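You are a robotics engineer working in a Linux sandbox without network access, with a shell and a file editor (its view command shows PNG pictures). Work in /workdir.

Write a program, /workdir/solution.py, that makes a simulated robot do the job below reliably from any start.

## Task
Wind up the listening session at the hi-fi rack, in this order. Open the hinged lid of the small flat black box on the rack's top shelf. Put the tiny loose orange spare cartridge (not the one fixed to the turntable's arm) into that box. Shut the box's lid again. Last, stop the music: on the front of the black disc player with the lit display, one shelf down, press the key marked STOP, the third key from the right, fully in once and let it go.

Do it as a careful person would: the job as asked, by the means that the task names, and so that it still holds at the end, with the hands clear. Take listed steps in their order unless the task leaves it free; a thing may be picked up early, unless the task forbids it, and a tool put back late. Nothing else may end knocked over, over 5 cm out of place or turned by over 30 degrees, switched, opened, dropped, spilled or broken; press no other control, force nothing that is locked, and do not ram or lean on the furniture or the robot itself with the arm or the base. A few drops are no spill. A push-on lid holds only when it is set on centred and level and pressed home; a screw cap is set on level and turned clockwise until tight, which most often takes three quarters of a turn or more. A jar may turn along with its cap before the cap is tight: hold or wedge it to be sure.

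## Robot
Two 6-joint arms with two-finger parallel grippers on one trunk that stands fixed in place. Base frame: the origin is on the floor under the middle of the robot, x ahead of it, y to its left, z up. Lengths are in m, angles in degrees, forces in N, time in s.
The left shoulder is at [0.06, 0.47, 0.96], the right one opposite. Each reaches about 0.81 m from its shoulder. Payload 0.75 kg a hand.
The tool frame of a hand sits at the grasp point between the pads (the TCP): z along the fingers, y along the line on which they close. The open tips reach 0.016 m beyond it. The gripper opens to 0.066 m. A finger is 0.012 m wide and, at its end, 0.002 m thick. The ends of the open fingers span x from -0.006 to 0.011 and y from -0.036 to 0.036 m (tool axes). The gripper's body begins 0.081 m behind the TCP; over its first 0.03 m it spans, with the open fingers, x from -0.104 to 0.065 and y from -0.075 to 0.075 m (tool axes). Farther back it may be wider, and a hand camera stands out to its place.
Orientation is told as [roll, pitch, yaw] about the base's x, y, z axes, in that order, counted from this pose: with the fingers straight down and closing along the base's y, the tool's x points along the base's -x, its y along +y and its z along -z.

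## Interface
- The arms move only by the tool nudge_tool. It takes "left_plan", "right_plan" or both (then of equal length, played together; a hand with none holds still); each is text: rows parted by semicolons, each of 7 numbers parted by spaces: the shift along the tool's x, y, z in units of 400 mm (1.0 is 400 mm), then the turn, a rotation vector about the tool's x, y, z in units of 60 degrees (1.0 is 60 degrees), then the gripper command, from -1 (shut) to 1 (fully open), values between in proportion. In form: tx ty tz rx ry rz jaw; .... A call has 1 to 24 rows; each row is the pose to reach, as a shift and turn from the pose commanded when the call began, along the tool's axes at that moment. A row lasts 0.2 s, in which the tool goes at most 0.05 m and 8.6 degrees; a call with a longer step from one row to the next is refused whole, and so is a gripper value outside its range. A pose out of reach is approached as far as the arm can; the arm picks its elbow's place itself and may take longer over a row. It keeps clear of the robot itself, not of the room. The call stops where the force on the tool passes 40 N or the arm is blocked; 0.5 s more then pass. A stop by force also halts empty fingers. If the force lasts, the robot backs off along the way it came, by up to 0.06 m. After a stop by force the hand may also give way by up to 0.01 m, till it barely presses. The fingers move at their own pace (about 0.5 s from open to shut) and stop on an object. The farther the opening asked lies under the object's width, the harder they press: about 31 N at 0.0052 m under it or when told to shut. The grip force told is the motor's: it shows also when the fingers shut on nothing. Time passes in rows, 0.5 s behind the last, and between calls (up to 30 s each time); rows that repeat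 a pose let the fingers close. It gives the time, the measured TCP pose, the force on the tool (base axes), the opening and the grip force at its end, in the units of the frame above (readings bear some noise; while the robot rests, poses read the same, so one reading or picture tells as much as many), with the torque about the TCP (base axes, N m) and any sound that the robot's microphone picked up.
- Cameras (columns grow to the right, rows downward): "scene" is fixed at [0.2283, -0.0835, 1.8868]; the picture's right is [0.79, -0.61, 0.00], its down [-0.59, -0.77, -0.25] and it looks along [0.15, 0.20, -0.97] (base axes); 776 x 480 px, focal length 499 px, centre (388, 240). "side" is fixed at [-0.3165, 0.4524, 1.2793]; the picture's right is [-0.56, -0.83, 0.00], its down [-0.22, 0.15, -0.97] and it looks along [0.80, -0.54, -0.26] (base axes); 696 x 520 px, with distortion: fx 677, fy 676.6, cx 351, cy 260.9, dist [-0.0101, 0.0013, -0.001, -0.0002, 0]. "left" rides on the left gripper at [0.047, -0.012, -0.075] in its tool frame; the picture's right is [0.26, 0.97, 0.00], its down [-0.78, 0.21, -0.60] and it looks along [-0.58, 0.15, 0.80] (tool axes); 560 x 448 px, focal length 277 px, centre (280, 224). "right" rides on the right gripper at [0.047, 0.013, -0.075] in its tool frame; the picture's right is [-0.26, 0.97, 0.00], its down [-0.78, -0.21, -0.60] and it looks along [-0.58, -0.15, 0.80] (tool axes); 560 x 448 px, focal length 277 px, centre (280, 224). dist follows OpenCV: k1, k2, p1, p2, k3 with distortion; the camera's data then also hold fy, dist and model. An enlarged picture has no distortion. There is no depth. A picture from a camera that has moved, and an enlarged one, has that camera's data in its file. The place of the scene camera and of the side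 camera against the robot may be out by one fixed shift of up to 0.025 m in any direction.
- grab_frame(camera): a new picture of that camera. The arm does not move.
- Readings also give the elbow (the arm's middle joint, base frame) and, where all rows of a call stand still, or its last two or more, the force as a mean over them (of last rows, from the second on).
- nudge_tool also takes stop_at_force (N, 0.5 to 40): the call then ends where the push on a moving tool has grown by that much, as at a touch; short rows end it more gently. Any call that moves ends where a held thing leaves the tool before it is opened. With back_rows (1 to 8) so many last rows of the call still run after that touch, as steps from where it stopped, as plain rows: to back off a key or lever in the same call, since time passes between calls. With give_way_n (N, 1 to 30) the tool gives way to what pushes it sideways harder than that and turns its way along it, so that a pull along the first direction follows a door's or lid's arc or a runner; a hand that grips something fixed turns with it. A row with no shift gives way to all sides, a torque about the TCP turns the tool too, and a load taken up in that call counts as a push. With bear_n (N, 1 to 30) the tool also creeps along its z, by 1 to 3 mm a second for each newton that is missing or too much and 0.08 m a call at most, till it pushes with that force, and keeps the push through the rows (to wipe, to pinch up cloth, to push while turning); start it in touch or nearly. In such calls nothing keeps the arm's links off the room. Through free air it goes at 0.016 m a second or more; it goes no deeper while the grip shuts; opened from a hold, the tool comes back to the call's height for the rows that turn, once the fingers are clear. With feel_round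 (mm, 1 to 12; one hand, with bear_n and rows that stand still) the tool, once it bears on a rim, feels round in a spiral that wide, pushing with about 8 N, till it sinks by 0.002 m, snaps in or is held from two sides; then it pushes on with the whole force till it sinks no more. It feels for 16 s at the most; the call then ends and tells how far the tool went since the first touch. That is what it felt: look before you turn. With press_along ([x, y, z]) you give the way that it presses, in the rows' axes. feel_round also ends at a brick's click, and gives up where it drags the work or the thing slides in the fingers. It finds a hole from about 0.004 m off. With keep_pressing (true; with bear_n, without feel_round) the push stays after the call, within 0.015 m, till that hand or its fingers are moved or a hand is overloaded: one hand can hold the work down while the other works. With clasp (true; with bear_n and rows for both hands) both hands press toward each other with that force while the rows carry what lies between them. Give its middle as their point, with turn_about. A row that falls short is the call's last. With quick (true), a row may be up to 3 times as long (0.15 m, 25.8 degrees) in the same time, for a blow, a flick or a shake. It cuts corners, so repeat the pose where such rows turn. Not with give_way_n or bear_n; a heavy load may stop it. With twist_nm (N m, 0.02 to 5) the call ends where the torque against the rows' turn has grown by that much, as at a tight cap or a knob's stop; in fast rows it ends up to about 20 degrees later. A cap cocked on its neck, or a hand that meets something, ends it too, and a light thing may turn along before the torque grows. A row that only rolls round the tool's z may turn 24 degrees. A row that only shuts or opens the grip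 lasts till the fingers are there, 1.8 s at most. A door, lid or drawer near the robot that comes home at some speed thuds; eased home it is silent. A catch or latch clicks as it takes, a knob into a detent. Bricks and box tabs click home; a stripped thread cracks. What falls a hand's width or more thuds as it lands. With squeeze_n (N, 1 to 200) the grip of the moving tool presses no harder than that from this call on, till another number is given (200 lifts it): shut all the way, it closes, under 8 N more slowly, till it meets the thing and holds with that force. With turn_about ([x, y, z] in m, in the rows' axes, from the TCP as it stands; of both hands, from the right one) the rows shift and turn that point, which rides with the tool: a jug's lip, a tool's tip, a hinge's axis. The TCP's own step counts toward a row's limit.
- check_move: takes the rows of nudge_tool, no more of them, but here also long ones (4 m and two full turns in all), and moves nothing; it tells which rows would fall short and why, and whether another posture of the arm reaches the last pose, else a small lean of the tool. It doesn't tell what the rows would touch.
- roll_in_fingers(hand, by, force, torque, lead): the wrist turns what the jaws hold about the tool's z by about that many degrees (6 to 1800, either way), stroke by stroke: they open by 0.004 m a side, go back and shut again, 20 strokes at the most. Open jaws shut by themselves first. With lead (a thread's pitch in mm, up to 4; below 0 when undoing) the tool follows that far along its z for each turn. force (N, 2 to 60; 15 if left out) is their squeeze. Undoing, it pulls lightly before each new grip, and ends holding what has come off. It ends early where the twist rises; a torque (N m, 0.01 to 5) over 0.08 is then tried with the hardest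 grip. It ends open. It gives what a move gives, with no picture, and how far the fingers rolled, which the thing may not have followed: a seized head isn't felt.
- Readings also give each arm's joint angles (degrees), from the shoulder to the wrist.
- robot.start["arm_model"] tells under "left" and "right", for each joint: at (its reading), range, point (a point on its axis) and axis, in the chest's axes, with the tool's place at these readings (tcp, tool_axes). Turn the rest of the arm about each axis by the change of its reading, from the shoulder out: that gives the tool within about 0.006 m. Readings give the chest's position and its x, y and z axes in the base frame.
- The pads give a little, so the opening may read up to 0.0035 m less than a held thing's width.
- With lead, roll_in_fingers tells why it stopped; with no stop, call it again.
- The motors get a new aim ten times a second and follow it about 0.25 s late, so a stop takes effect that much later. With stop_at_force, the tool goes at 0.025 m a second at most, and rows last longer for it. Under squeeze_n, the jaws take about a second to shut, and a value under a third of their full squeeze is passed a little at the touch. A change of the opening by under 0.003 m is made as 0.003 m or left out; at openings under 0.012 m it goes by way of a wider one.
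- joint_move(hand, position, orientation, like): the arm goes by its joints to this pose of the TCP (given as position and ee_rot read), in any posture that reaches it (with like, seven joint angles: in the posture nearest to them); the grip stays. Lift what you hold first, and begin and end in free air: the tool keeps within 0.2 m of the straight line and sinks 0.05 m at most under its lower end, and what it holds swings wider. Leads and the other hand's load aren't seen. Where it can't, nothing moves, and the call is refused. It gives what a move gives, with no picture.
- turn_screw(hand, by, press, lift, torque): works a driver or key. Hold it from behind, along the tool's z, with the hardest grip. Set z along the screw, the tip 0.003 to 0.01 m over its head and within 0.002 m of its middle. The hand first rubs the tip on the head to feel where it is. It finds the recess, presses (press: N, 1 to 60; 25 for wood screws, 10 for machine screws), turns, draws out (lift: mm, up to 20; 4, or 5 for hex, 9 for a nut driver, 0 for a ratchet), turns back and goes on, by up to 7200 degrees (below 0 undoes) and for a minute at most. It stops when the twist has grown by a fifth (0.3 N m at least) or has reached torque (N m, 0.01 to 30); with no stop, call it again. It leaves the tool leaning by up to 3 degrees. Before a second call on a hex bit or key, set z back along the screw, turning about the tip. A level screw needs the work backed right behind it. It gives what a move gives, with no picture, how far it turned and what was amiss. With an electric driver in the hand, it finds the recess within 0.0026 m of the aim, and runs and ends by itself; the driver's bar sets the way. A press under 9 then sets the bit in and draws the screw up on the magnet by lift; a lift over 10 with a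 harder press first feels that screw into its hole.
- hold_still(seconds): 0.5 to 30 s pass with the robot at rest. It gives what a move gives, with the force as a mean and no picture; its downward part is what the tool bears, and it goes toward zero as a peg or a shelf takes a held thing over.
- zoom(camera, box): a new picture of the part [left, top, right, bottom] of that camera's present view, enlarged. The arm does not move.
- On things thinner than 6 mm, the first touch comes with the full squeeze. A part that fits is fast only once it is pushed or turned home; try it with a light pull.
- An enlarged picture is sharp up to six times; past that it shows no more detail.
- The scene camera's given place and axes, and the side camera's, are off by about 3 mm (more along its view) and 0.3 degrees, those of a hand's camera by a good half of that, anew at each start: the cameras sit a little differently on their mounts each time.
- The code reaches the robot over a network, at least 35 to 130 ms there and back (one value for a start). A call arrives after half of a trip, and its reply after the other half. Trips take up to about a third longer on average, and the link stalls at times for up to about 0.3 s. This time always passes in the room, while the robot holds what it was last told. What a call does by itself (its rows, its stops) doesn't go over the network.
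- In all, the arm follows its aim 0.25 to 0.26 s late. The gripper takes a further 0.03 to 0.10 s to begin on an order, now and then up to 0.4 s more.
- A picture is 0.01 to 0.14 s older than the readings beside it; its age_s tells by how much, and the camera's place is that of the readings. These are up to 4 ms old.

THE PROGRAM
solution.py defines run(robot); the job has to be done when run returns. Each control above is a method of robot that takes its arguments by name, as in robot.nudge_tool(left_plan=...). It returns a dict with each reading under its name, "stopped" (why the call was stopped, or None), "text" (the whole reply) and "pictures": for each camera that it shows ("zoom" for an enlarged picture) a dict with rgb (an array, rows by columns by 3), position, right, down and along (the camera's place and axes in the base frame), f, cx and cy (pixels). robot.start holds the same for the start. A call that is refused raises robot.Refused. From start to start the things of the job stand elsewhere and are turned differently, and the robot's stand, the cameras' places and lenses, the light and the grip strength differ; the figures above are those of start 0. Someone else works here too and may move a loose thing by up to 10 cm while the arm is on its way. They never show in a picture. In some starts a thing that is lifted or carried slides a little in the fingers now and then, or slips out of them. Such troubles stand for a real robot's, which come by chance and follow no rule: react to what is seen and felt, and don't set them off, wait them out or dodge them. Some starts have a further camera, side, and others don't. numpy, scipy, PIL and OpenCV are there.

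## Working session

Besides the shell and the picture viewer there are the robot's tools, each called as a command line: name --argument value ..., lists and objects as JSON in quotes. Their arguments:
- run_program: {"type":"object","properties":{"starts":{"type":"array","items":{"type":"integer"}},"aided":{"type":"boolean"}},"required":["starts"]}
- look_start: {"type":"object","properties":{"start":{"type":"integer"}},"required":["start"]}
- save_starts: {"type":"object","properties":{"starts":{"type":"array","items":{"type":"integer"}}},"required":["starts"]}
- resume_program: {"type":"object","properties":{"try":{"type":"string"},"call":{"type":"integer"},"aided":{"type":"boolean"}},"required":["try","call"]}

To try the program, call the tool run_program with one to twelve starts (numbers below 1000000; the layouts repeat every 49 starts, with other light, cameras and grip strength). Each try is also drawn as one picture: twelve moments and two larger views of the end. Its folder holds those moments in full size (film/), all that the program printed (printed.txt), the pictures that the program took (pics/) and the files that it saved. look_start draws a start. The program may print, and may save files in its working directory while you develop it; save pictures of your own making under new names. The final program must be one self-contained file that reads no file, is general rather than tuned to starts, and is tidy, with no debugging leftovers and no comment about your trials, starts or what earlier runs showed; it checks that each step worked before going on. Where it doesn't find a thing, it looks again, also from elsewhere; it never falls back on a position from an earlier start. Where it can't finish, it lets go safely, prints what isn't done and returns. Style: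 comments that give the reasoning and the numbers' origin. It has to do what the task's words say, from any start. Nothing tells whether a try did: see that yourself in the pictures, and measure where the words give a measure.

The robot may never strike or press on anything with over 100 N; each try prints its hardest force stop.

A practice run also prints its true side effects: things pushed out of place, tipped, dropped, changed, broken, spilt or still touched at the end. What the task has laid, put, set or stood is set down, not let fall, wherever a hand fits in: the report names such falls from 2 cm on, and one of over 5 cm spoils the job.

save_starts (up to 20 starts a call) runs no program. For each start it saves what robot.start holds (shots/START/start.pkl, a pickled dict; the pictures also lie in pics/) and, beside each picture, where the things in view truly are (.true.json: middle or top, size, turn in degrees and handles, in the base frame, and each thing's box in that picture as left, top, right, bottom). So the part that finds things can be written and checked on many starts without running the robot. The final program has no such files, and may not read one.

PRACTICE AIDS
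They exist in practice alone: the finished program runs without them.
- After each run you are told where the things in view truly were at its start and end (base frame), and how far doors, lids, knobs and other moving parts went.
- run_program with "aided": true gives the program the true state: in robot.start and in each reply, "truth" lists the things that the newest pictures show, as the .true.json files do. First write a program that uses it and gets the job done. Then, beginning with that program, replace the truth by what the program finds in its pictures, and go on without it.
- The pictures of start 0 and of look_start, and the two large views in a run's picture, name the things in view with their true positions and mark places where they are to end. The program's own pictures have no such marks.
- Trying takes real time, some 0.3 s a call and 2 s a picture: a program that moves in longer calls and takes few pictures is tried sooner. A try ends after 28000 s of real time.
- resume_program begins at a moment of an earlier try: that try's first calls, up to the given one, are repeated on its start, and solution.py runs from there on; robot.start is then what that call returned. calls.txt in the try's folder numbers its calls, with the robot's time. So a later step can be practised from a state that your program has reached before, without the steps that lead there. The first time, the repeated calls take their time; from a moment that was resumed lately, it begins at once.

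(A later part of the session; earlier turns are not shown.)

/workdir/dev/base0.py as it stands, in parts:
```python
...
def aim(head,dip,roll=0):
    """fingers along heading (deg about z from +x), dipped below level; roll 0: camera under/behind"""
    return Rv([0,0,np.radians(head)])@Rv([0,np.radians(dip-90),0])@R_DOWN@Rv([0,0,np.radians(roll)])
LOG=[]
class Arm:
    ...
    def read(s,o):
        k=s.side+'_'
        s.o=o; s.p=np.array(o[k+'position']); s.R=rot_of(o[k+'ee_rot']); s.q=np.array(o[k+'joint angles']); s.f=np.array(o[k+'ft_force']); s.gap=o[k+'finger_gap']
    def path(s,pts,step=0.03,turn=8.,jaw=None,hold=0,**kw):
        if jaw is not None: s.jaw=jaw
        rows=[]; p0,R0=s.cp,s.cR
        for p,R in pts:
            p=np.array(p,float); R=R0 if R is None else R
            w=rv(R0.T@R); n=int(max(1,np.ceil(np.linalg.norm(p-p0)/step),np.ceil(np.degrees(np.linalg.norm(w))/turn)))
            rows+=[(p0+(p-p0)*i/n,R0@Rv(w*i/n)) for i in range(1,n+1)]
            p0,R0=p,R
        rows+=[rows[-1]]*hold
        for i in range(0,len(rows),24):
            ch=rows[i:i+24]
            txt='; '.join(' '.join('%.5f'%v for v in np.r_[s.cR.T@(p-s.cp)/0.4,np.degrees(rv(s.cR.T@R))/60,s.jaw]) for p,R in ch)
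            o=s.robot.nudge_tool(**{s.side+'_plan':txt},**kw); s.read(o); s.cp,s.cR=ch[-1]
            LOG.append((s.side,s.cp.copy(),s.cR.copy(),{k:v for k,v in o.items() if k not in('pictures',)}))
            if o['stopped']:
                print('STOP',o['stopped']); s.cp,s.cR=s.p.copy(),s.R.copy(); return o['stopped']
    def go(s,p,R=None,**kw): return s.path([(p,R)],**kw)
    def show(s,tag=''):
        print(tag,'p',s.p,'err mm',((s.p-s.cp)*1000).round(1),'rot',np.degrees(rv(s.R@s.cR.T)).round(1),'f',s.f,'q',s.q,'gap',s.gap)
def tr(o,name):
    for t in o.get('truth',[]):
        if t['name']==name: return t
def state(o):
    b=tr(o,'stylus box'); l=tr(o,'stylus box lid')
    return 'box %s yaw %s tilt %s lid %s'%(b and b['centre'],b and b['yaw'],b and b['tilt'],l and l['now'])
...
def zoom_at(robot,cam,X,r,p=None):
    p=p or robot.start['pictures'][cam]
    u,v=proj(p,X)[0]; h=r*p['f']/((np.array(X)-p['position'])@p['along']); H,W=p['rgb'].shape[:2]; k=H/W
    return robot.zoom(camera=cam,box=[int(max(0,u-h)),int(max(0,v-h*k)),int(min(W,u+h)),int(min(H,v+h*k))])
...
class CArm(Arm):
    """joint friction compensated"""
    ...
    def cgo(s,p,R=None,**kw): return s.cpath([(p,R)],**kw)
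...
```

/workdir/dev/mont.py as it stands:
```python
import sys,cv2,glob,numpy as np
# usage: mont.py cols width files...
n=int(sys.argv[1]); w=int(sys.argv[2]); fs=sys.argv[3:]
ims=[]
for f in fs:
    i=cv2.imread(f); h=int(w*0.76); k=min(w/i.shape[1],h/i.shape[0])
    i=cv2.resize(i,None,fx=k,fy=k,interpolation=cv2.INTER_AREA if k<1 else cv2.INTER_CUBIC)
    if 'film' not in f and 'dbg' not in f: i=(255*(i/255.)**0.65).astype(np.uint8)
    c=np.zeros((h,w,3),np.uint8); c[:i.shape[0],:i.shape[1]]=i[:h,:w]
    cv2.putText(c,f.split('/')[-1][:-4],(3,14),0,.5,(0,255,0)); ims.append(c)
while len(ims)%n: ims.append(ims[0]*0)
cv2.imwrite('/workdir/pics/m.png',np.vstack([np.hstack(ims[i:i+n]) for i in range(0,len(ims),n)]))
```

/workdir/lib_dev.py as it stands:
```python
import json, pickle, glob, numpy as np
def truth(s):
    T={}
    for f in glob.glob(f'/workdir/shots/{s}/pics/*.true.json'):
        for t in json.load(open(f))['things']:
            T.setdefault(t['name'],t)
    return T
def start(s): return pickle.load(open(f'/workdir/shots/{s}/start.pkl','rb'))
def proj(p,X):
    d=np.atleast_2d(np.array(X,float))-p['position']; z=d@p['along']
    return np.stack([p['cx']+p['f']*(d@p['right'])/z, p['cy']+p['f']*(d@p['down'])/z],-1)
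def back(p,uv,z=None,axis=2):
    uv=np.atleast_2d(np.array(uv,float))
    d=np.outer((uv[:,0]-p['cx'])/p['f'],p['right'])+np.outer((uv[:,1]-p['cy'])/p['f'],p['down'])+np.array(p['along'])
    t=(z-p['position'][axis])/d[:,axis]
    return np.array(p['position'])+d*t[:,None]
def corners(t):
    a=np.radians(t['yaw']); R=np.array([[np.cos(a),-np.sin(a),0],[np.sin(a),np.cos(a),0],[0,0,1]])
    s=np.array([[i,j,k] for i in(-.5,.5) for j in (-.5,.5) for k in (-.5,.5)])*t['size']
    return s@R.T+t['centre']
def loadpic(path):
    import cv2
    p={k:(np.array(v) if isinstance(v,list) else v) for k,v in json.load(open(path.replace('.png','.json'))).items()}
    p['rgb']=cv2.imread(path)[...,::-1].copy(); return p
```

run_program --starts '[4]' --aided true

```text
start 4: the program ran to its end; ended at 27 s after 29 calls; force stops 0; side effects: none; picture: runs/007_start4/film.png
truly, at the start (base frame, m): stylus box lid middle [0.479, 0.195, 0.916], turned to -0.0 degrees (shut 0.0, open 105.0); spare cartridge middle [0.452, -0.159, 0.893], turned -14.0 degrees; stylus box middle [0.48, 0.195, 0.899], turned -90.0 degrees; disc player stop key middle [0.498, -0.208, 0.701], slid to -0.0 (shut 0.0, open 0.002); brass weight middle [0.515, 0.086, 0.986], turned -90.0 degrees; black turntable speed key middle [0.515, -0.221, 0.98], slid to -0.0 (shut 0.0, open 0.002); black turntable start key middle [0.515, -0.261, 0.98], slid to -0.0 (shut 0.0, open 0.002); turntable lid middle [0.671, -0.096, 1.028], turned to -0.0 degrees (shut 0.0, open 75.0); record middle [0.69, -0.046, 0.995], turned -90.0 degrees; black turntable platter middle [0.69, -0.046, 0.981], turned to -0.0 degrees (shut 0.0, open 360.0)
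truly, at the end (base frame, m): stylus box lid middle [0.491, 0.195, 0.916], turned to -0.0 degrees (shut 0.0, open 105.0); spare cartridge middle [0.452, -0.159, 0.893], turned -14.0 degrees; stylus box middle [0.492, 0.195, 0.899], turned -93.0 degrees; disc player stop key middle [0.498, -0.208, 0.701], slid to -0.0 (shut 0.0, open 0.002); brass weight middle [0.515, 0.086, 0.986], turned -90.0 degrees; black turntable speed key middle [0.515, -0.221, 0.98], slid to -0.0 (shut 0.0, open 0.002); black turntable start key middle [0.515, -0.261, 0.98], slid to -0.0 (shut 0.0, open 0.002); disc tray middle [0.591, 0.025, 0.726], slid to 0.0 (shut 0.0, open 0.15); black turntable platter middle [0.69, -0.046, 0.981], turned to -0.0 degrees (shut 0.0, open 360.0); record middle [0.69, -0.046, 0.995], turned -90.0 degrees; disc player open key middle [0.498, -0.08, 0.701], slid to -0.0 (shut 0.0, open 0.002); turntable lid middle [0.671, -0.096, 1.028], turned to -0.0 degrees (shut 0.0, open 75.0); black turntable middle [0.677, -0.096, 0.952], turned -90.0 degrees; disc player play key middle [0.498, -0.13, 0.701], slid to -0.0 (shut 0.0, open 0.002)
truly, parts that move: stylus box lid turns from 0 (shut) to 105 (open) degrees: -0 at the start, -0 to -0 on the way, -0 at the end; disc player stop key slides from 0 (shut) to 2 (open) mm: -0 at the start, -0 to -0 on the way, -0 at the end; black turntable speed key slides from 0 (shut) to 2 (open) mm: -0 at the start, -0 to -0 on the way, -0 at the end; black turntable start key slides from 0 (shut) to 2 (open) mm: -0 at the start, -0 to -0 on the way, -0 at the end; turntable lid turns from 0 (shut) to 75 (open) degrees: -0 at the start, -0 to -0 on the way, -0 at the end; black turntable platter turns from 0 (shut) to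 360 (open) degrees: -0 at the start, -0 to -0 on the way, -0 at the end; disc player power key slides from 0 (shut) to 2 (open) mm: -0 at the start, -0 to -0 on the way, -0 at the end; disc tray slides from 0 (shut) to 150 (open) mm: 0 at the start, 0 to 0 on the way, 0 at the end
front p [0.3743 0.1948 0.9452] err [ 0.5 -2.7  2.4] [-0.1  0.1 -0. ] f [-4.9  5.3  7.7] q [  58.5   14.6  143.9 -138.7   70.4   76. ] box [0.48, 0.195, 0.899] yaw -90.0 tilt 0 lid -0.0
touch -0.010000000000000005
-0.010 [0.3933 0.1966 0.9404] box [0.484, 0.195, 0.899] yaw -91.0 tilt 0 lid 0.0
-0.008 [0.395  0.1973 0.9414] box [0.485, 0.195, 0.9] yaw -91.0 tilt 1 lid 0.0
-0.006 [0.3959 0.1971 0.9434] box [0.486, 0.195, 0.901] yaw -92.0 tilt 2 lid 0.0
-0.004 [0.3961 0.1968 0.9455] box [0.486, 0.195, 0.902] yaw -91.0 tilt 2 lid 0.0
-0.002 [0.3972 0.198  0.9461] box [0.486, 0.195, 0.902] yaw -92.0 tilt 3 lid 0.0
0.000 [0.398  0.1975 0.95  ] box [0.487, 0.195, 0.904] yaw -92.0 tilt 4 lid 0.0
0.002 [0.3978 0.1972 0.951 ] box [0.487, 0.195, 0.904] yaw -92.0 tilt 5 lid 0.0
0.004 [0.398  0.1974 0.9535] box [0.487, 0.195, 0.905] yaw -92.0 tilt 6 lid 0.0
0.006 [0.3999 0.1952 0.9569] box [0.488, 0.194, 0.907] yaw -91.0 tilt 8 lid 0.0
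0.008 [0.3989 0.1962 0.9567] box [0.488, 0.195, 0.907] yaw -92.0 tilt 8 lid 0.0
0.010 [0.3991 0.1959 0.9591] box [0.492, 0.195, 0.899] yaw -93.0 tilt 0 lid -0.0
0.012 [0.4012 0.1958 0.9627] box [0.492, 0.195, 0.899] yaw -93.0 tilt 0 lid -0.0
0.014 [0.4025 0.1985 0.964 ] box [0.492, 0.195, 0.899] yaw -93.0 tilt 0 lid -0.0
```

```bash
cd /workdir; python3 dev/mont.py 3 620 $(ls runs/007_start4/pics/*.png | grep -v 000_ | head -6)
```

```text
(no output)
```

View /workdir/pics/m.png

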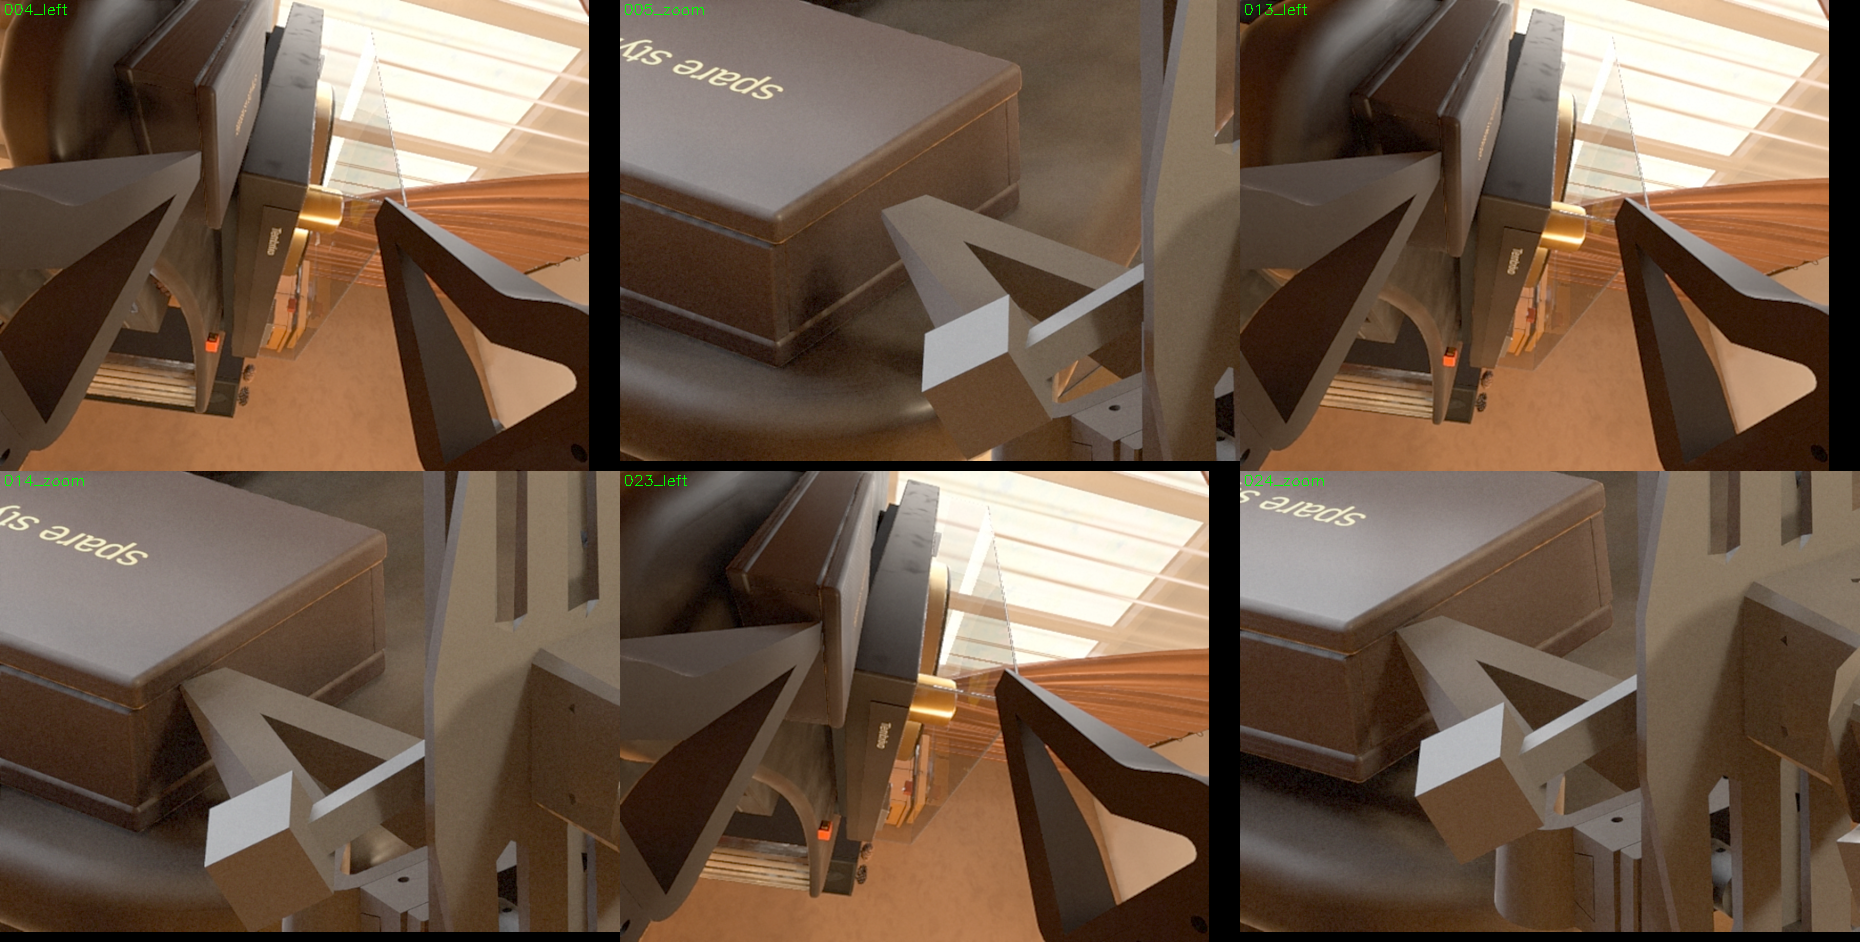

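```bash
cd /workdir; cat > dev/e4.py <<'EOF'
def run(robot):
    L=CArm(robot,'left'); 
    def H(): 
        o=robot.grab_frame(camera='left'); return np.array(tr(o,'stylus box lid')['handles'][0])
    h=np.array(tr(robot.start,'stylus box lid')['handles'][0])
    R=aim(-12,0,90)
    tip=np.array([0.0025,0.034*np.sign(-R[2,1]),0.016])
    def at(X): return X-R@tip
    B=lambda: tr(L.o,'stylus box')
    L.cgo(at(h+[-0.05,0,0.08]),R,jaw=1); 
    L.cgo(at(h+[-0.03,0,-0.008]),R)
    h=H()
    L.cgo(at(h+[-0.03,0,-0.014]),R)
    b0=B()['centre']
    for dx in np.arange(-0.025,0.02,0.003):
        L.cgo(at(h+[dx,0,-0.014]),R,step=0.004,hold=1)
        if abs(B()['centre'][0]-b0[0])>0.0015: break
    print('touch',dx)
    for dz in np.arange(-0.012,0.016,0.002):
        dx+=0.0005
        L.cgo(at(h+[dx,0,dz]),R,step=0.004,hold=1); 
        if B()['tilt']>=3 or tr(L.o,'stylus box lid')['now']>2: break
    print('%.3f'%dz,L.p,state(L.o))
    L.cgo(at(h+[dx+0.003,0,dz-0.014]),R,step=0.004,hold=1); print(state(L.o))
    L.cgo(at(h+[dx+0.004,0,dz-0.0125]),R,step=0.004,hold=1); print(state(L.o))
    p=L.cR.T@np.array([0.008,0,0.049])/0.4
    o=robot.nudge_tool(left_plan='%f %f %f 0 0 0 1'%tuple(p),quick=True); print(state(o),o['text'].split('\n')[-3:])
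    H(); zoom_at(robot,'side',h,0.06)
EOF
cat dev/base0.py dev/e4.py > solution.py
```

```text
(no output)
```

run_program --starts '[3,10,16]' --aided true

```text
start 3: the program ran to its end; ended at 39 s after 35 calls; force stops 0; side effects: none; picture: runs/008_start3/film.png
truly, at the start (base frame, m): stylus box lid middle [0.479, 0.295, 0.916], turned to -0.0 degrees (shut 0.0, open 105.0); spare cartridge middle [0.452, -0.075, 0.893], turned 14.0 degrees; stylus box middle [0.48, 0.295, 0.899], turned -90.0 degrees; disc player stop key middle [0.498, -0.108, 0.701], slid to -0.0 (shut 0.0, open 0.002); brass weight middle [0.515, 0.186, 0.986], turned -90.0 degrees; fir cone middle [0.551, -0.728, 0.967], turned -96.0 degrees; black turntable start key middle [0.515, -0.161, 0.98], slid to -0.0 (shut 0.0, open 0.002); black turntable speed key middle [0.515, -0.121, 0.98], slid to -0.0 (shut 0.0, open 0.002)
truly, at the end (base frame, m): stylus box lid middle [0.503, 0.293, 0.916], turned to -0.0 degrees (shut 0.0, open 105.0); spare cartridge middle [0.452, -0.075, 0.893], turned 14.0 degrees; stylus box middle [0.504, 0.293, 0.899], turned -91.0 degrees; disc player stop key middle [0.498, -0.108, 0.701], slid to -0.0 (shut 0.0, open 0.002); brass weight middle [0.515, 0.186, 0.986], turned -90.0 degrees; fir cone middle [0.54, 0.085, 0.791], turned -86.0 degrees; disc player power key middle [0.498, 0.185, 0.675], slid to -0.0 (shut 0.0, open 0.002); disc tray middle [0.591, 0.125, 0.726], slid to 0.0 (shut 0.0, open 0.15); black turntable platter middle [0.69, 0.054, 0.981], turned to -0.0 degrees (shut 0.0, open 360.0); record middle [0.69, 0.054, 0.995], turned -90.0 degrees; fir cone middle [0.595, 0.012, 0.79], turned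 -93.0 degrees; turntable lid middle [0.671, 0.004, 1.028], turned to -0.0 degrees (shut 0.0, open 75.0); black turntable middle [0.677, 0.004, 0.952], turned -90.0 degrees; disc player open key middle [0.498, 0.02, 0.701], slid to -0.0 (shut 0.0, open 0.002); fir cone middle [0.551, -0.728, 0.967], turned -96.0 degrees; black turntable start key middle [0.515, -0.161, 0.98], slid to -0.0 (shut 0.0, open 0.002)
truly, parts that move: stylus box lid turns from 0 (shut) to 105 (open) degrees: -0 at the start, -0 to -0 on the way, -0 at the end; disc player stop key slides from 0 (shut) to 2 (open) mm: -0 at the start, -0 to -0 on the way, -0 at the end; black turntable start key slides from 0 (shut) to 2 (open) mm: -0 at the start, -0 to -0 on the way, -0 at the end; black turntable speed key slides from 0 (shut) to 2 (open) mm: -0 at the start, -0 to -0 on the way, -0 at the end; disc player power key slides from 0 (shut) to 2 (open) mm: -0 at the start, -0 to -0 on the way, -0 at the end; disc tray slides from 0 (shut) to 150 (open) mm: 0 at the start, 0 to 0 on the way, 0 at the end; black turntable platter turns from 0 (shut) to 360 (open) degrees: -0 at the start, -0 to -0 on the way, -0 at the end; turntable lid turns from 0 (shut) to 75 (open) degrees: -0 at the start, -0 to -0 on the way, -0 at the end
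touch 0.013999999999999992
0.010 [0.4219 0.2958 0.9601] box [0.49, 0.295, 0.903] yaw -91.0 tilt 3 lid 0.0
box [0.495, 0.294, 0.899] yaw -91.0 tilt 0 lid -0.0
box [0.495, 0.294, 0.899] yaw -91.0 tilt 0 lid -0.0
box [0.504, 0.293, 0.899] yaw -91.0 tilt 0 lid -0.0 ["left joints allow a turn about the tool's z of: [250.0, -90.0]", 'chest position: [0.0, 0.0001, 0.96]', 'chest axes: [[1.0, 0.0, 0.0], [0.0, 1.0, 0.0], [0.0, 0.0, 1.0]]']

start 10: the program ran to its end; ended at 49 s after 38 calls; force stops 32, the hardest at 74 N; side effects: none; picture: runs/008_start10/film.png
truly, at the start (base frame, m): stylus box lid middle [0.479, 0.245, 0.916], turned to -0.0 degrees (shut 0.0, open 105.0); spare cartridge middle [0.454, -0.095, 0.893], turned 169.0 degrees; stylus box middle [0.48, 0.245, 0.899], turned -90.0 degrees; disc player stop key middle [0.498, -0.158, 0.701], slid to -0.0 (shut 0.0, open 0.002); brass weight middle [0.515, 0.136, 0.986], turned -90.0 degrees; black turntable start key middle [0.515, -0.211, 0.98], slid to -0.0 (shut 0.0, open 0.002); black turntable speed key middle [0.515, -0.171, 0.98], slid to -0.0 (shut 0.0, open 0.002); fir cone middle [0.551, -0.778, 0.967], turned -96.0 degrees
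truly, at the end (base frame, m): stylus box lid middle [0.578, 0.254, 0.916], turned to -0.0 degrees (shut 0.0, open 105.0); spare cartridge middle [0.454, -0.095, 0.893], turned 169.0 degrees; stylus box middle [0.579, 0.254, 0.899], turned -89.0 degrees; disc player stop key middle [0.498, -0.158, 0.701], slid to -0.0 (shut 0.0, open 0.002); brass weight middle [0.515, 0.136, 0.986], turned -90.0 degrees; fir cone middle [0.54, 0.035, 0.791], turned -86.0 degrees; disc player power key middle [0.498, 0.135, 0.675], slid to -0.0 (shut 0.0, open 0.002); black turntable platter middle [0.69, 0.004, 0.981], turned to -0.0 degrees (shut 0.0, open 360.0); record middle [0.69, 0.004, 0.995], turned -90.0 degrees; disc tray middle [0.591, 0.075, 0.726], slid to 0.0 (shut 0.0, open 0.15); turntable lid middle [0.671, -0.046, 1.028], turned to -0.0 degrees (shut 0.0, open 75.0); black turntable middle [0.677, -0.046, 0.952], turned -90.0 degrees; black turntable start key middle [0.515, -0.211, 0.98], slid to -0.0 (shut 0.0, open 0.002); disc player open key middle [0.498, -0.03, 0.701], slid to -0.0 (shut 0.0, open 0.002); black turntable speed key middle [0.515, -0.171, 0.98], slid to -0.0 (shut 0.0, open 0.002); disc player play key middle [0.498, -0.08, 0.701], slid to -0.0 (shut 0.0, open 0.002)
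truly, parts that move: stylus box lid turns from 0 (shut) to 105 (open) degrees: -0 at the start, -0 to -0 on the way, -0 at the end; disc player stop key slides from 0 (shut) to 2 (open) mm: -0 at the start, -0 to -0 on the way, -0 at the end; black turntable start key slides from 0 (shut) to 2 (open) mm: -0 at the start, -0 to -0 on the way, -0 at the end; black turntable speed key slides from 0 (shut) to 2 (open) mm: -0 at the start, -0 to -0 on the way, -0 at the end; disc player power key slides from 0 (shut) to 2 (open) mm: -0 at the start, -0 to -0 on the way, -0 at the end; black turntable platter turns from 0 (shut) to 360 (open) degrees: -0 at the start, -0 to -0 on the way, -0 at the end; disc tray slides from 0 (shut) to 150 (open) mm: 0 at the start, 0 to 0 on the way, 0 at the end; turntable lid turns from 0 (shut) to 75 (open) degrees: -0 at the start, -0 to -0 on the way, -0 at the end
): the force on the tool passed its limit at 46 N (the readings are from after the stop); the commanded pose is now the measured one
STOP stopped in row 3 (left hand): the force on the tool passed its limit at 49 N (the readings are from after the stop); the commanded pose is now the measured one
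STOP stopped in row 5 (left hand): the force on the tool passed its limit at 44 N (the readings are from after the stop); the commanded pose is now the measured one
STOP stopped in row 4 (left hand): the force on the tool passed its limit at 48 N (the readings are from after the stop); the commanded pose is now the measured one
STOP stopped in row 5 (left hand): the force on the tool passed its limit at 46 N (the readings are from after the stop); the commanded pose is now the measured one
STOP stopped in row 4 (left hand): the force on the tool passed its limit at 44 N (the readings are from after the stop); the commanded pose is now the measured one
STOP stopped in row 4 (left hand): the force on the tool passed its limit at 47 N (the readings are from after the stop); the commanded pose is now the measured one
STOP stopped in row 4 (left hand): the force on the tool passed its limit at 47 N (the readings are from after the stop); the commanded pose is now the measured one
STOP stopped in row 4 (left hand): the force on the tool passed its limit at 42 N (the readings are from after the stop); the commanded pose is now the measured one
STOP stopped in row 4 (left hand): the force on the tool passed its limit at 43 N (the readings are from after the stop); the commanded pose is now the measured one
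STOP stopped in row 4 (left hand): the force on the tool passed its limit at 47 N (the readings are from after the stop); the commanded pose is now the measured one
0.014 [0.4595 0.2345 0.9416] box [0.579, 0.254, 0.899] yaw -89.0 tilt 0 lid -0.0
STOP stopped in row 4 (left hand): the force on the tool passed its limit at 44 N (the readings are from after the stop); the commanded pose is now the measured one
box [0.579, 0.254, 0.899] yaw -89.0 tilt 0 lid -0.0
STOP stopped in row 4 (left hand): the force on the tool passed its limit at 42 N (the readings are from after the stop); the commanded pose is now the measured one
box [0.579, 0.254, 0.899] yaw -89.0 tilt 0 lid -0.0
box [0.579, 0.254, 0.899] yaw -89.0 tilt 0 lid -0.0 ['chest position: [0.0001, 0.0, 0.9598]', 'chest axes: [[1.0, 0.0, 0.0], [0.0, 1.0, 0.0], [0.0, 0.0, 1.0]]', 'stops so far: 32, the hardest at 74 N']

start 16: the program ran to its end; ended at 42 s after 36 calls; force stops 0; side effects: none; picture: runs/008_start16/film.png
truly, at the start (base frame, m): stylus box lid middle [0.529, 0.295, 0.916], turned to -0.0 degrees (shut 0.0, open 105.0); spare cartridge middle [0.501, 0.048, 0.893], turned 1.0 degrees; stylus box middle [0.53, 0.295, 0.899], turned -90.0 degrees; disc player stop key middle [0.548, -0.108, 0.701], slid to -0.0 (shut 0.0, open 0.002); brass weight middle [0.565, 0.186, 0.986], turned -90.0 degrees; fir cone middle [0.601, -0.728, 0.967], turned -96.0 degrees; black turntable start key middle [0.565, -0.161, 0.98], slid to -0.0 (shut 0.0, open 0.002)
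truly, at the end (base frame, m): stylus box lid middle [0.546, 0.294, 0.916], turned to -0.0 degrees (shut 0.0, open 105.0); spare cartridge middle [0.501, 0.048, 0.893], turned 1.0 degrees; stylus box middle [0.547, 0.294, 0.899], turned -93.0 degrees; disc player stop key middle [0.548, -0.108, 0.701], slid to -0.0 (shut 0.0, open 0.002); brass weight middle [0.565, 0.186, 0.986], turned -90.0 degrees; disc player power key middle [0.548, 0.185, 0.675], slid to -0.0 (shut 0.0, open 0.002); disc tray middle [0.641, 0.125, 0.726], slid to 0.0 (shut 0.0, open 0.15); black turntable platter middle [0.74, 0.054, 0.981], turned to -0.0 degrees (shut 0.0, open 360.0); record middle [0.74, 0.054, 0.995], turned -90.0 degrees; turntable lid middle [0.721, 0.004, 1.028], turned to -0.0 degrees (shut 0.0, open 75.0); black turntable middle [0.727, 0.004, 0.952], turned -90.0 degrees; disc player open key middle [0.548, 0.02, 0.701], slid to -0.0 (shut 0.0, open 0.002); black turntable speed key middle [0.565, -0.121, 0.98], slid to -0.0 (shut 0.0, open 0.002); fir cone middle [0.601, -0.728, 0.967], turned -96.0 degrees; disc player play key middle [0.548, -0.03, 0.701], slid to -0.0 (shut 0.0, open 0.002); black turntable start key middle [0.565, -0.161, 0.98], slid to -0.0 (shut 0.0, open 0.002)
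truly, parts that move: stylus box lid turns from 0 (shut) to 105 (open) degrees: -0 at the start, -0 to -0 on the way, -0 at the end; disc player stop key slides from 0 (shut) to 2 (open) mm: -0 at the start, -0 to -0 on the way, -0 at the end; black turntable start key slides from 0 (shut) to 2 (open) mm: -0 at the start, -0 to -0 on the way, -0 at the end; disc player power key slides from 0 (shut) to 2 (open) mm: -0 at the start, -0 to -0 on the way, -0 at the end; disc tray slides from 0 (shut) to 150 (open) mm: 0 at the start, 0 to 0 on the way, 0 at the end; black turntable platter turns from 0 (shut) to 360 (open) degrees: -0 at the start, -0 to -0 on the way, -0 at the end; turntable lid turns from 0 (shut) to 75 (open) degrees: -0 at the start, -0 to -0 on the way, -0 at the end; disc player open key slides from 0 (shut) to 2 (open) mm: -0 at the start, -0 to -0 on the way, -0 at the end
touch 0.010999999999999989
0.014 [0.4705 0.2958 0.9635] box [0.543, 0.296, 0.899] yaw -93.0 tilt 0 lid -0.0
box [0.547, 0.294, 0.899] yaw -93.0 tilt 0 lid -0.0
box [0.548, 0.294, 0.899] yaw -93.0 tilt 0 lid -0.0
box [0.547, 0.294, 0.899] yaw -93.0 tilt 0 lid -0.0 ["left joints allow a turn about the tool's z of: [250.0, -90.0]", 'chest position: [-0.0001, 0.0001, 0.9601]', 'chest axes: [[1.0, 0.0, 0.0], [0.0, 1.0, 0.0], [0.0, 0.0, 1.0]]']
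```

```bash
cd /workdir; python3 - <<'EOF'
import pickle,json,glob
from lib_dev import *
T={}
for side,cp,cR,o in pickle.load(open('runs/004_start0/log.pkl','rb')):
    for t in o['truth']: T[t['name']+str(t['centre'][1])[:4]]=t
for s in range(30):
    tt=truth(s); k=tt.get('disc player stop key')
    if not k: continue
    off=np.array([k['handles'][0][0]-0.496,k['handles'][0][1]+0.158,0])
    for f in glob.glob(f'shots/{s}/pics/*.true.json'):
        for t in json.load(open(f))['things']:
            if t['name'].startswith(('stylus','spare')): continue
            t=dict(t); t.pop('box',None)
            for key in('centre','pivot','handles'):
                if key in t: t[key]=(np.array(t[key])-off).round(3).tolist()
            T.setdefault(t['name']+str(t['centre'][1])[:4],t)
for k,t in sorted(T.items()):
    if not k.startswith(('stylus','spare')): print({a:b for a,b in t.items() if a in('name','centre','size','yaw','handles','pivot','foot_top_z')})
EOF
```

```text
{'name': 'black turntable arm tube', 'centre': [0.786, -0.196, 1.022], 'handles': [[0.558, -0.214, 1.027]], 'pivot': [0.793, -0.196, 1.023]}
{'name': 'black turntable cue lever', 'centre': [0.732, -0.226, 0.985], 'handles': [[0.724, -0.226, 0.986]], 'pivot': [0.758, -0.226, 0.98]}
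{'name': 'black turntable platter', 'centre': [0.69, 0.004, 0.981], 'pivot': [0.69, 0.004, 0.969]}
{'name': 'black turntable speed key', 'centre': [0.515, -0.171, 0.98], 'handles': [[0.515, -0.171, 0.982]]}
{'name': 'black turntable start key', 'centre': [0.515, -0.211, 0.98], 'handles': [[0.515, -0.211, 0.982]]}
{'name': 'black turntable tonearm', 'centre': [0.793, -0.196, 1.016], 'handles': [[0.57, -0.196, 1.029]], 'pivot': [0.793, -0.196, 1.023]}
{'name': 'black turntable', 'centre': [0.677, -0.046, 0.952], 'size': [0.48, 0.398, 0.133], 'yaw': -90.0, 'foot_top_z': [0.886, 1.019]}
{'name': 'brass weight', 'centre': [0.515, 0.136, 0.986], 'size': [0.043, 0.043, 0.04], 'yaw': -90.0, 'foot_top_z': [0.966, 1.006]}
{'name': 'disc player open key', 'centre': [0.498, -0.03, 0.701], 'handles': [[0.496, -0.03, 0.701]]}
{'name': 'disc player play key', 'centre': [0.498, -0.08, 0.701], 'handles': [[0.496, -0.08, 0.701]]}
{'name': 'disc player power key', 'centre': [0.498, 0.135, 0.675], 'handles': [[0.496, 0.135, 0.675]]}
{'name': 'disc player stop key', 'centre': [0.498, -0.158, 0.701], 'handles': [[0.496, -0.158, 0.701]]}
{'name': 'disc tray', 'centre': [0.591, 0.075, 0.726]}
{'name': 'fir cone', 'centre': [0.595, -0.038, 0.79], 'size': [0.095, 0.044, 0.044], 'yaw': -93.0, 'foot_top_z': [0.768, 0.812]}
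{'name': 'fir cone', 'centre': [0.55, -0.14, 0.789], 'size': [0.095, 0.042, 0.042], 'yaw': -88.0, 'foot_top_z': [0.768, 0.81]}
{'name': 'fir cone', 'centre': [0.551, -0.778, 0.967], 'size': [0.115, 0.047, 0.047], 'yaw': -96.0, 'foot_top_z': [0.944, 0.991]}
{'name': 'fir cone', 'centre': [0.499, -0.905, 0.965], 'size': [0.14, 0.042, 0.042], 'yaw': 76.0, 'foot_top_z': [0.944, 0.986]}
{'name': 'fir cone', 'centre': [0.54, 0.035, 0.791], 'size': [0.098, 0.047, 0.047], 'yaw': -86.0, 'foot_top_z': [0.768, 0.815]}
{'name': 'fir cone', 'centre': [0.553, 0.872, 0.967], 'size': [0.125, 0.047, 0.047], 'yaw': -86.0, 'foot_top_z': [0.944, 0.991]}
{'name': 'record', 'centre': [0.69, 0.004, 0.995], 'size': [0.302, 0.302, 0.002], 'yaw': -90.0, 'foot_top_z': [0.994, 0.996]}
{'name': 'turntable lid', 'centre': [0.671, -0.046, 1.028], 'handles': [[0.485, -0.046, 1.034]], 'pivot': [0.872, -0.046, 0.982]}
```

```bash
cd /workdir; cat > dev/e5.py <<'EOF'
def run(robot):
    zoom_at(robot,'side',[0.55,0.15,0.92],0.16)
    p=robot.start
    zoom_at(robot,'side',np.array(p['left_position'])+[0,0,0.08],0.19)
    zoom_at(robot,'side',np.array(p['right_position'])+[0,0,0.08],0.19)
    zoom_at(robot,'scene',np.array(p['left_position'])+[0,0,0.08],0.19)
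EOF
cat dev/base0.py dev/e5.py > solution.py
```

```text
(no output)
```

run_program --starts '[2]'

```text
start 2: the program ran to its end; ended at 0 s after 4 calls; force stops 0; side effects: none; picture: runs/009_start2/film.png
truly, at the start (base frame, m): stylus box lid middle [0.392, 0.167, 0.916], turned to -0.0 degrees (shut 0.0, open 105.0); spare cartridge middle [0.357, -0.18, 0.893], turned -90.0 degrees; stylus box middle [0.391, 0.167, 0.899], turned 85.0 degrees; disc player stop key middle [0.398, -0.258, 0.701], slid to -0.0 (shut 0.0, open 0.002); brass weight middle [0.415, 0.036, 0.986], turned -90.0 degrees; black turntable speed key middle [0.415, -0.271, 0.98], slid to -0.0 (shut 0.0, open 0.002); black turntable start key middle [0.415, -0.311, 0.98], slid to -0.0 (shut 0.0, open 0.002); turntable lid middle [0.571, -0.146, 1.028], turned to -0.0 degrees (shut 0.0, open 75.0); record middle [0.59, -0.096, 0.995], turned -90.0 degrees; black turntable platter middle [0.59, -0.096, 0.981], turned to -0.0 degrees (shut 0.0, open 360.0); black turntable middle [0.577, -0.146, 0.952], turned -90.0 degrees
truly, at the end (base frame, m): stylus box lid middle [0.392, 0.167, 0.916], turned to -0.0 degrees (shut 0.0, open 105.0); spare cartridge middle [0.357, -0.18, 0.893], turned -90.0 degrees; stylus box middle [0.391, 0.167, 0.899], turned 85.0 degrees; disc player stop key middle [0.398, -0.258, 0.701], slid to -0.0 (shut 0.0, open 0.002); brass weight middle [0.415, 0.036, 0.986], turned -90.0 degrees; black turntable speed key middle [0.415, -0.271, 0.98], slid to -0.0 (shut 0.0, open 0.002); black turntable start key middle [0.415, -0.311, 0.98], slid to -0.0 (shut 0.0, open 0.002); turntable lid middle [0.571, -0.146, 1.028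], turned to -0.0 degrees (shut 0.0, open 75.0); record middle [0.59, -0.096, 0.995], turned -90.0 degrees; black turntable platter middle [0.59, -0.096, 0.981], turned to -0.0 degrees (shut 0.0, open 360.0); black turntable middle [0.577, -0.146, 0.952], turned -90.0 degrees
truly, parts that move: stylus box lid turns from 0 (shut) to 105 (open) degrees: -0 at the start, -0 to -0 on the way, -0 at the end; disc player stop key slides from 0 (shut) to 2 (open) mm: -0 at the start, -0 to -0 on the way, -0 at the end; black turntable speed key slides from 0 (shut) to 2 (open) mm: -0 at the start, -0 to -0 on the way, -0 at the end; black turntable start key slides from 0 (shut) to 2 (open) mm: -0 at the start, -0 to -0 on the way, -0 at the end; turntable lid turns from 0 (shut) to 75 (open) degrees: -0 at the start, -0 to -0 on the way, -0 at the end; black turntable platter turns from 0 (shut) to 360 (open) degrees: -0 at the start, -0 to -0 on the way, -0 at the end
```

```bash
cd /workdir; python3 dev/mont.py 2 800 $(ls runs/009_start2/pics/*zoom.png)
```

```text
(no output)
```

View /workdir/pics/m.png

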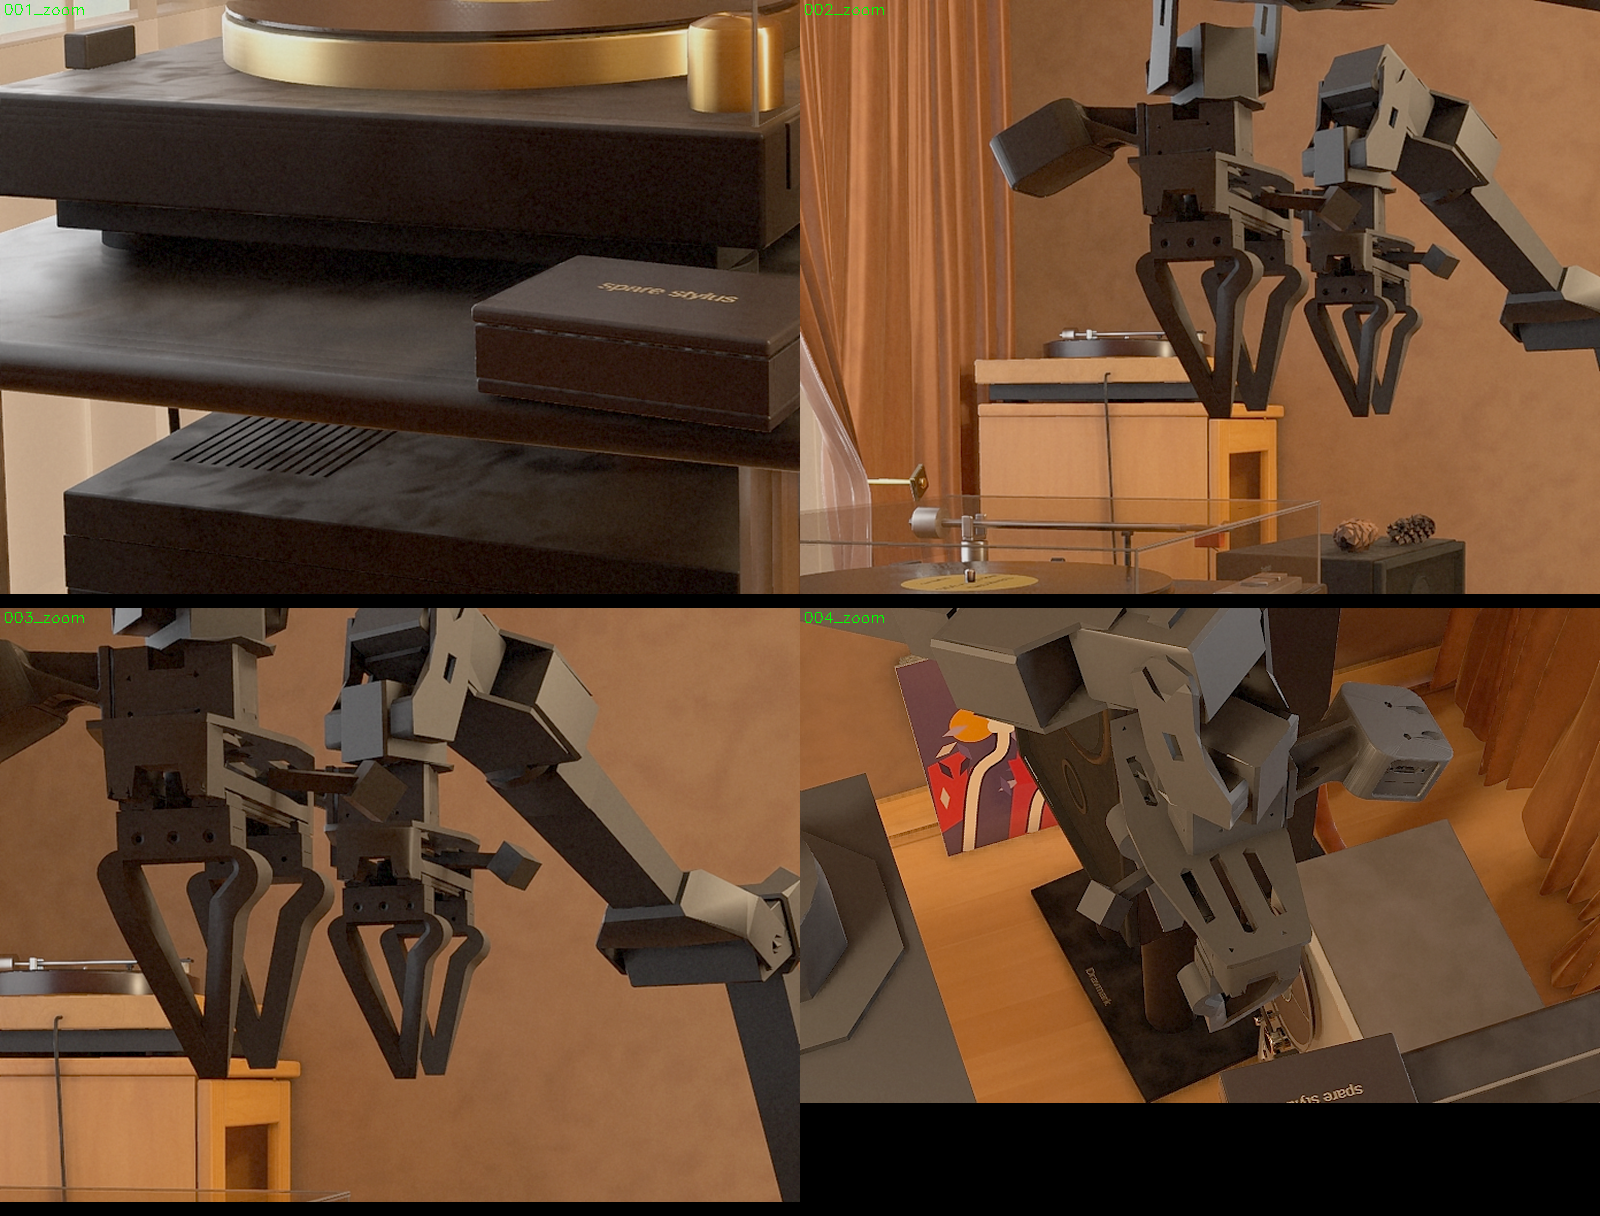

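```bash
cd /workdir; python3 - <<'EOF'
s=open('/workdir/dev/base0.py').read()
s=s.replace("print('STOP',o['stopped']); s.cp,s.cR=s.p.copy(),s.R.copy(); return o['stopped']","print('STOP',o['stopped']); s.cp,s.cR=s.p.copy(),s.R.copy()\n                if not kw: dump(); raise SystemExit\n                return o['stopped']")
s+='''
SHOTS=[]
def shot(robot,cam,tag=''):
    o=robot.grab_frame(camera=cam); SHOTS.append((tag,cam,o)); return o
def dump():
    pickle.dump(LOG,open('log.pkl','wb')); pickle.dump(SHOTS,open('shots.pkl','wb'))
'''
open('/workdir/dev/base0.py','w').write(s)
EOF
cat > dev/e6.py <<'EOF'
def run(robot):
    L=CArm(robot,'left'); b=np.array(tr(robot.start,'stylus box')['centre']); b[2]=0.92
    camp=np.array([0.047,-0.012,-0.075]); look=np.array([-0.42,0.12,0.9]); look/=np.linalg.norm(look)
    for head,dip,roll,dist in ((0,90,0,0.25),(-10,105,0,0.23),(-30,80,0,0.24),(-30,60,0,0.33),(-50,70,40,0.26),(-40,50,90,0.28),(-60,40,90,0.27),(-20,40,90,0.3),(-20,70,50,0.26),(0,90,0,0.25)):
        R=aim(head,dip,roll); p=b-R@(look*dist+camp); p[2]=max(p[2],1.06)
        try: L.cgo(p,R,jaw=1)
        except AssertionError as e: print('limit',head,dip,roll); continue
        o=shot(robot,'left'); 
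        if tr(o,'stylus box'): b=np.array(tr(o,'stylus box')['centre']); b[2]=0.92
        if dip==105: SHOTS.append(('zoom','zoom',zoom_at(robot,'left',b,0.1,o['pictures']['left'])))
    dump()
EOF
cat dev/base0.py dev/e6.py > solution.py
```

```text
(no output)
```

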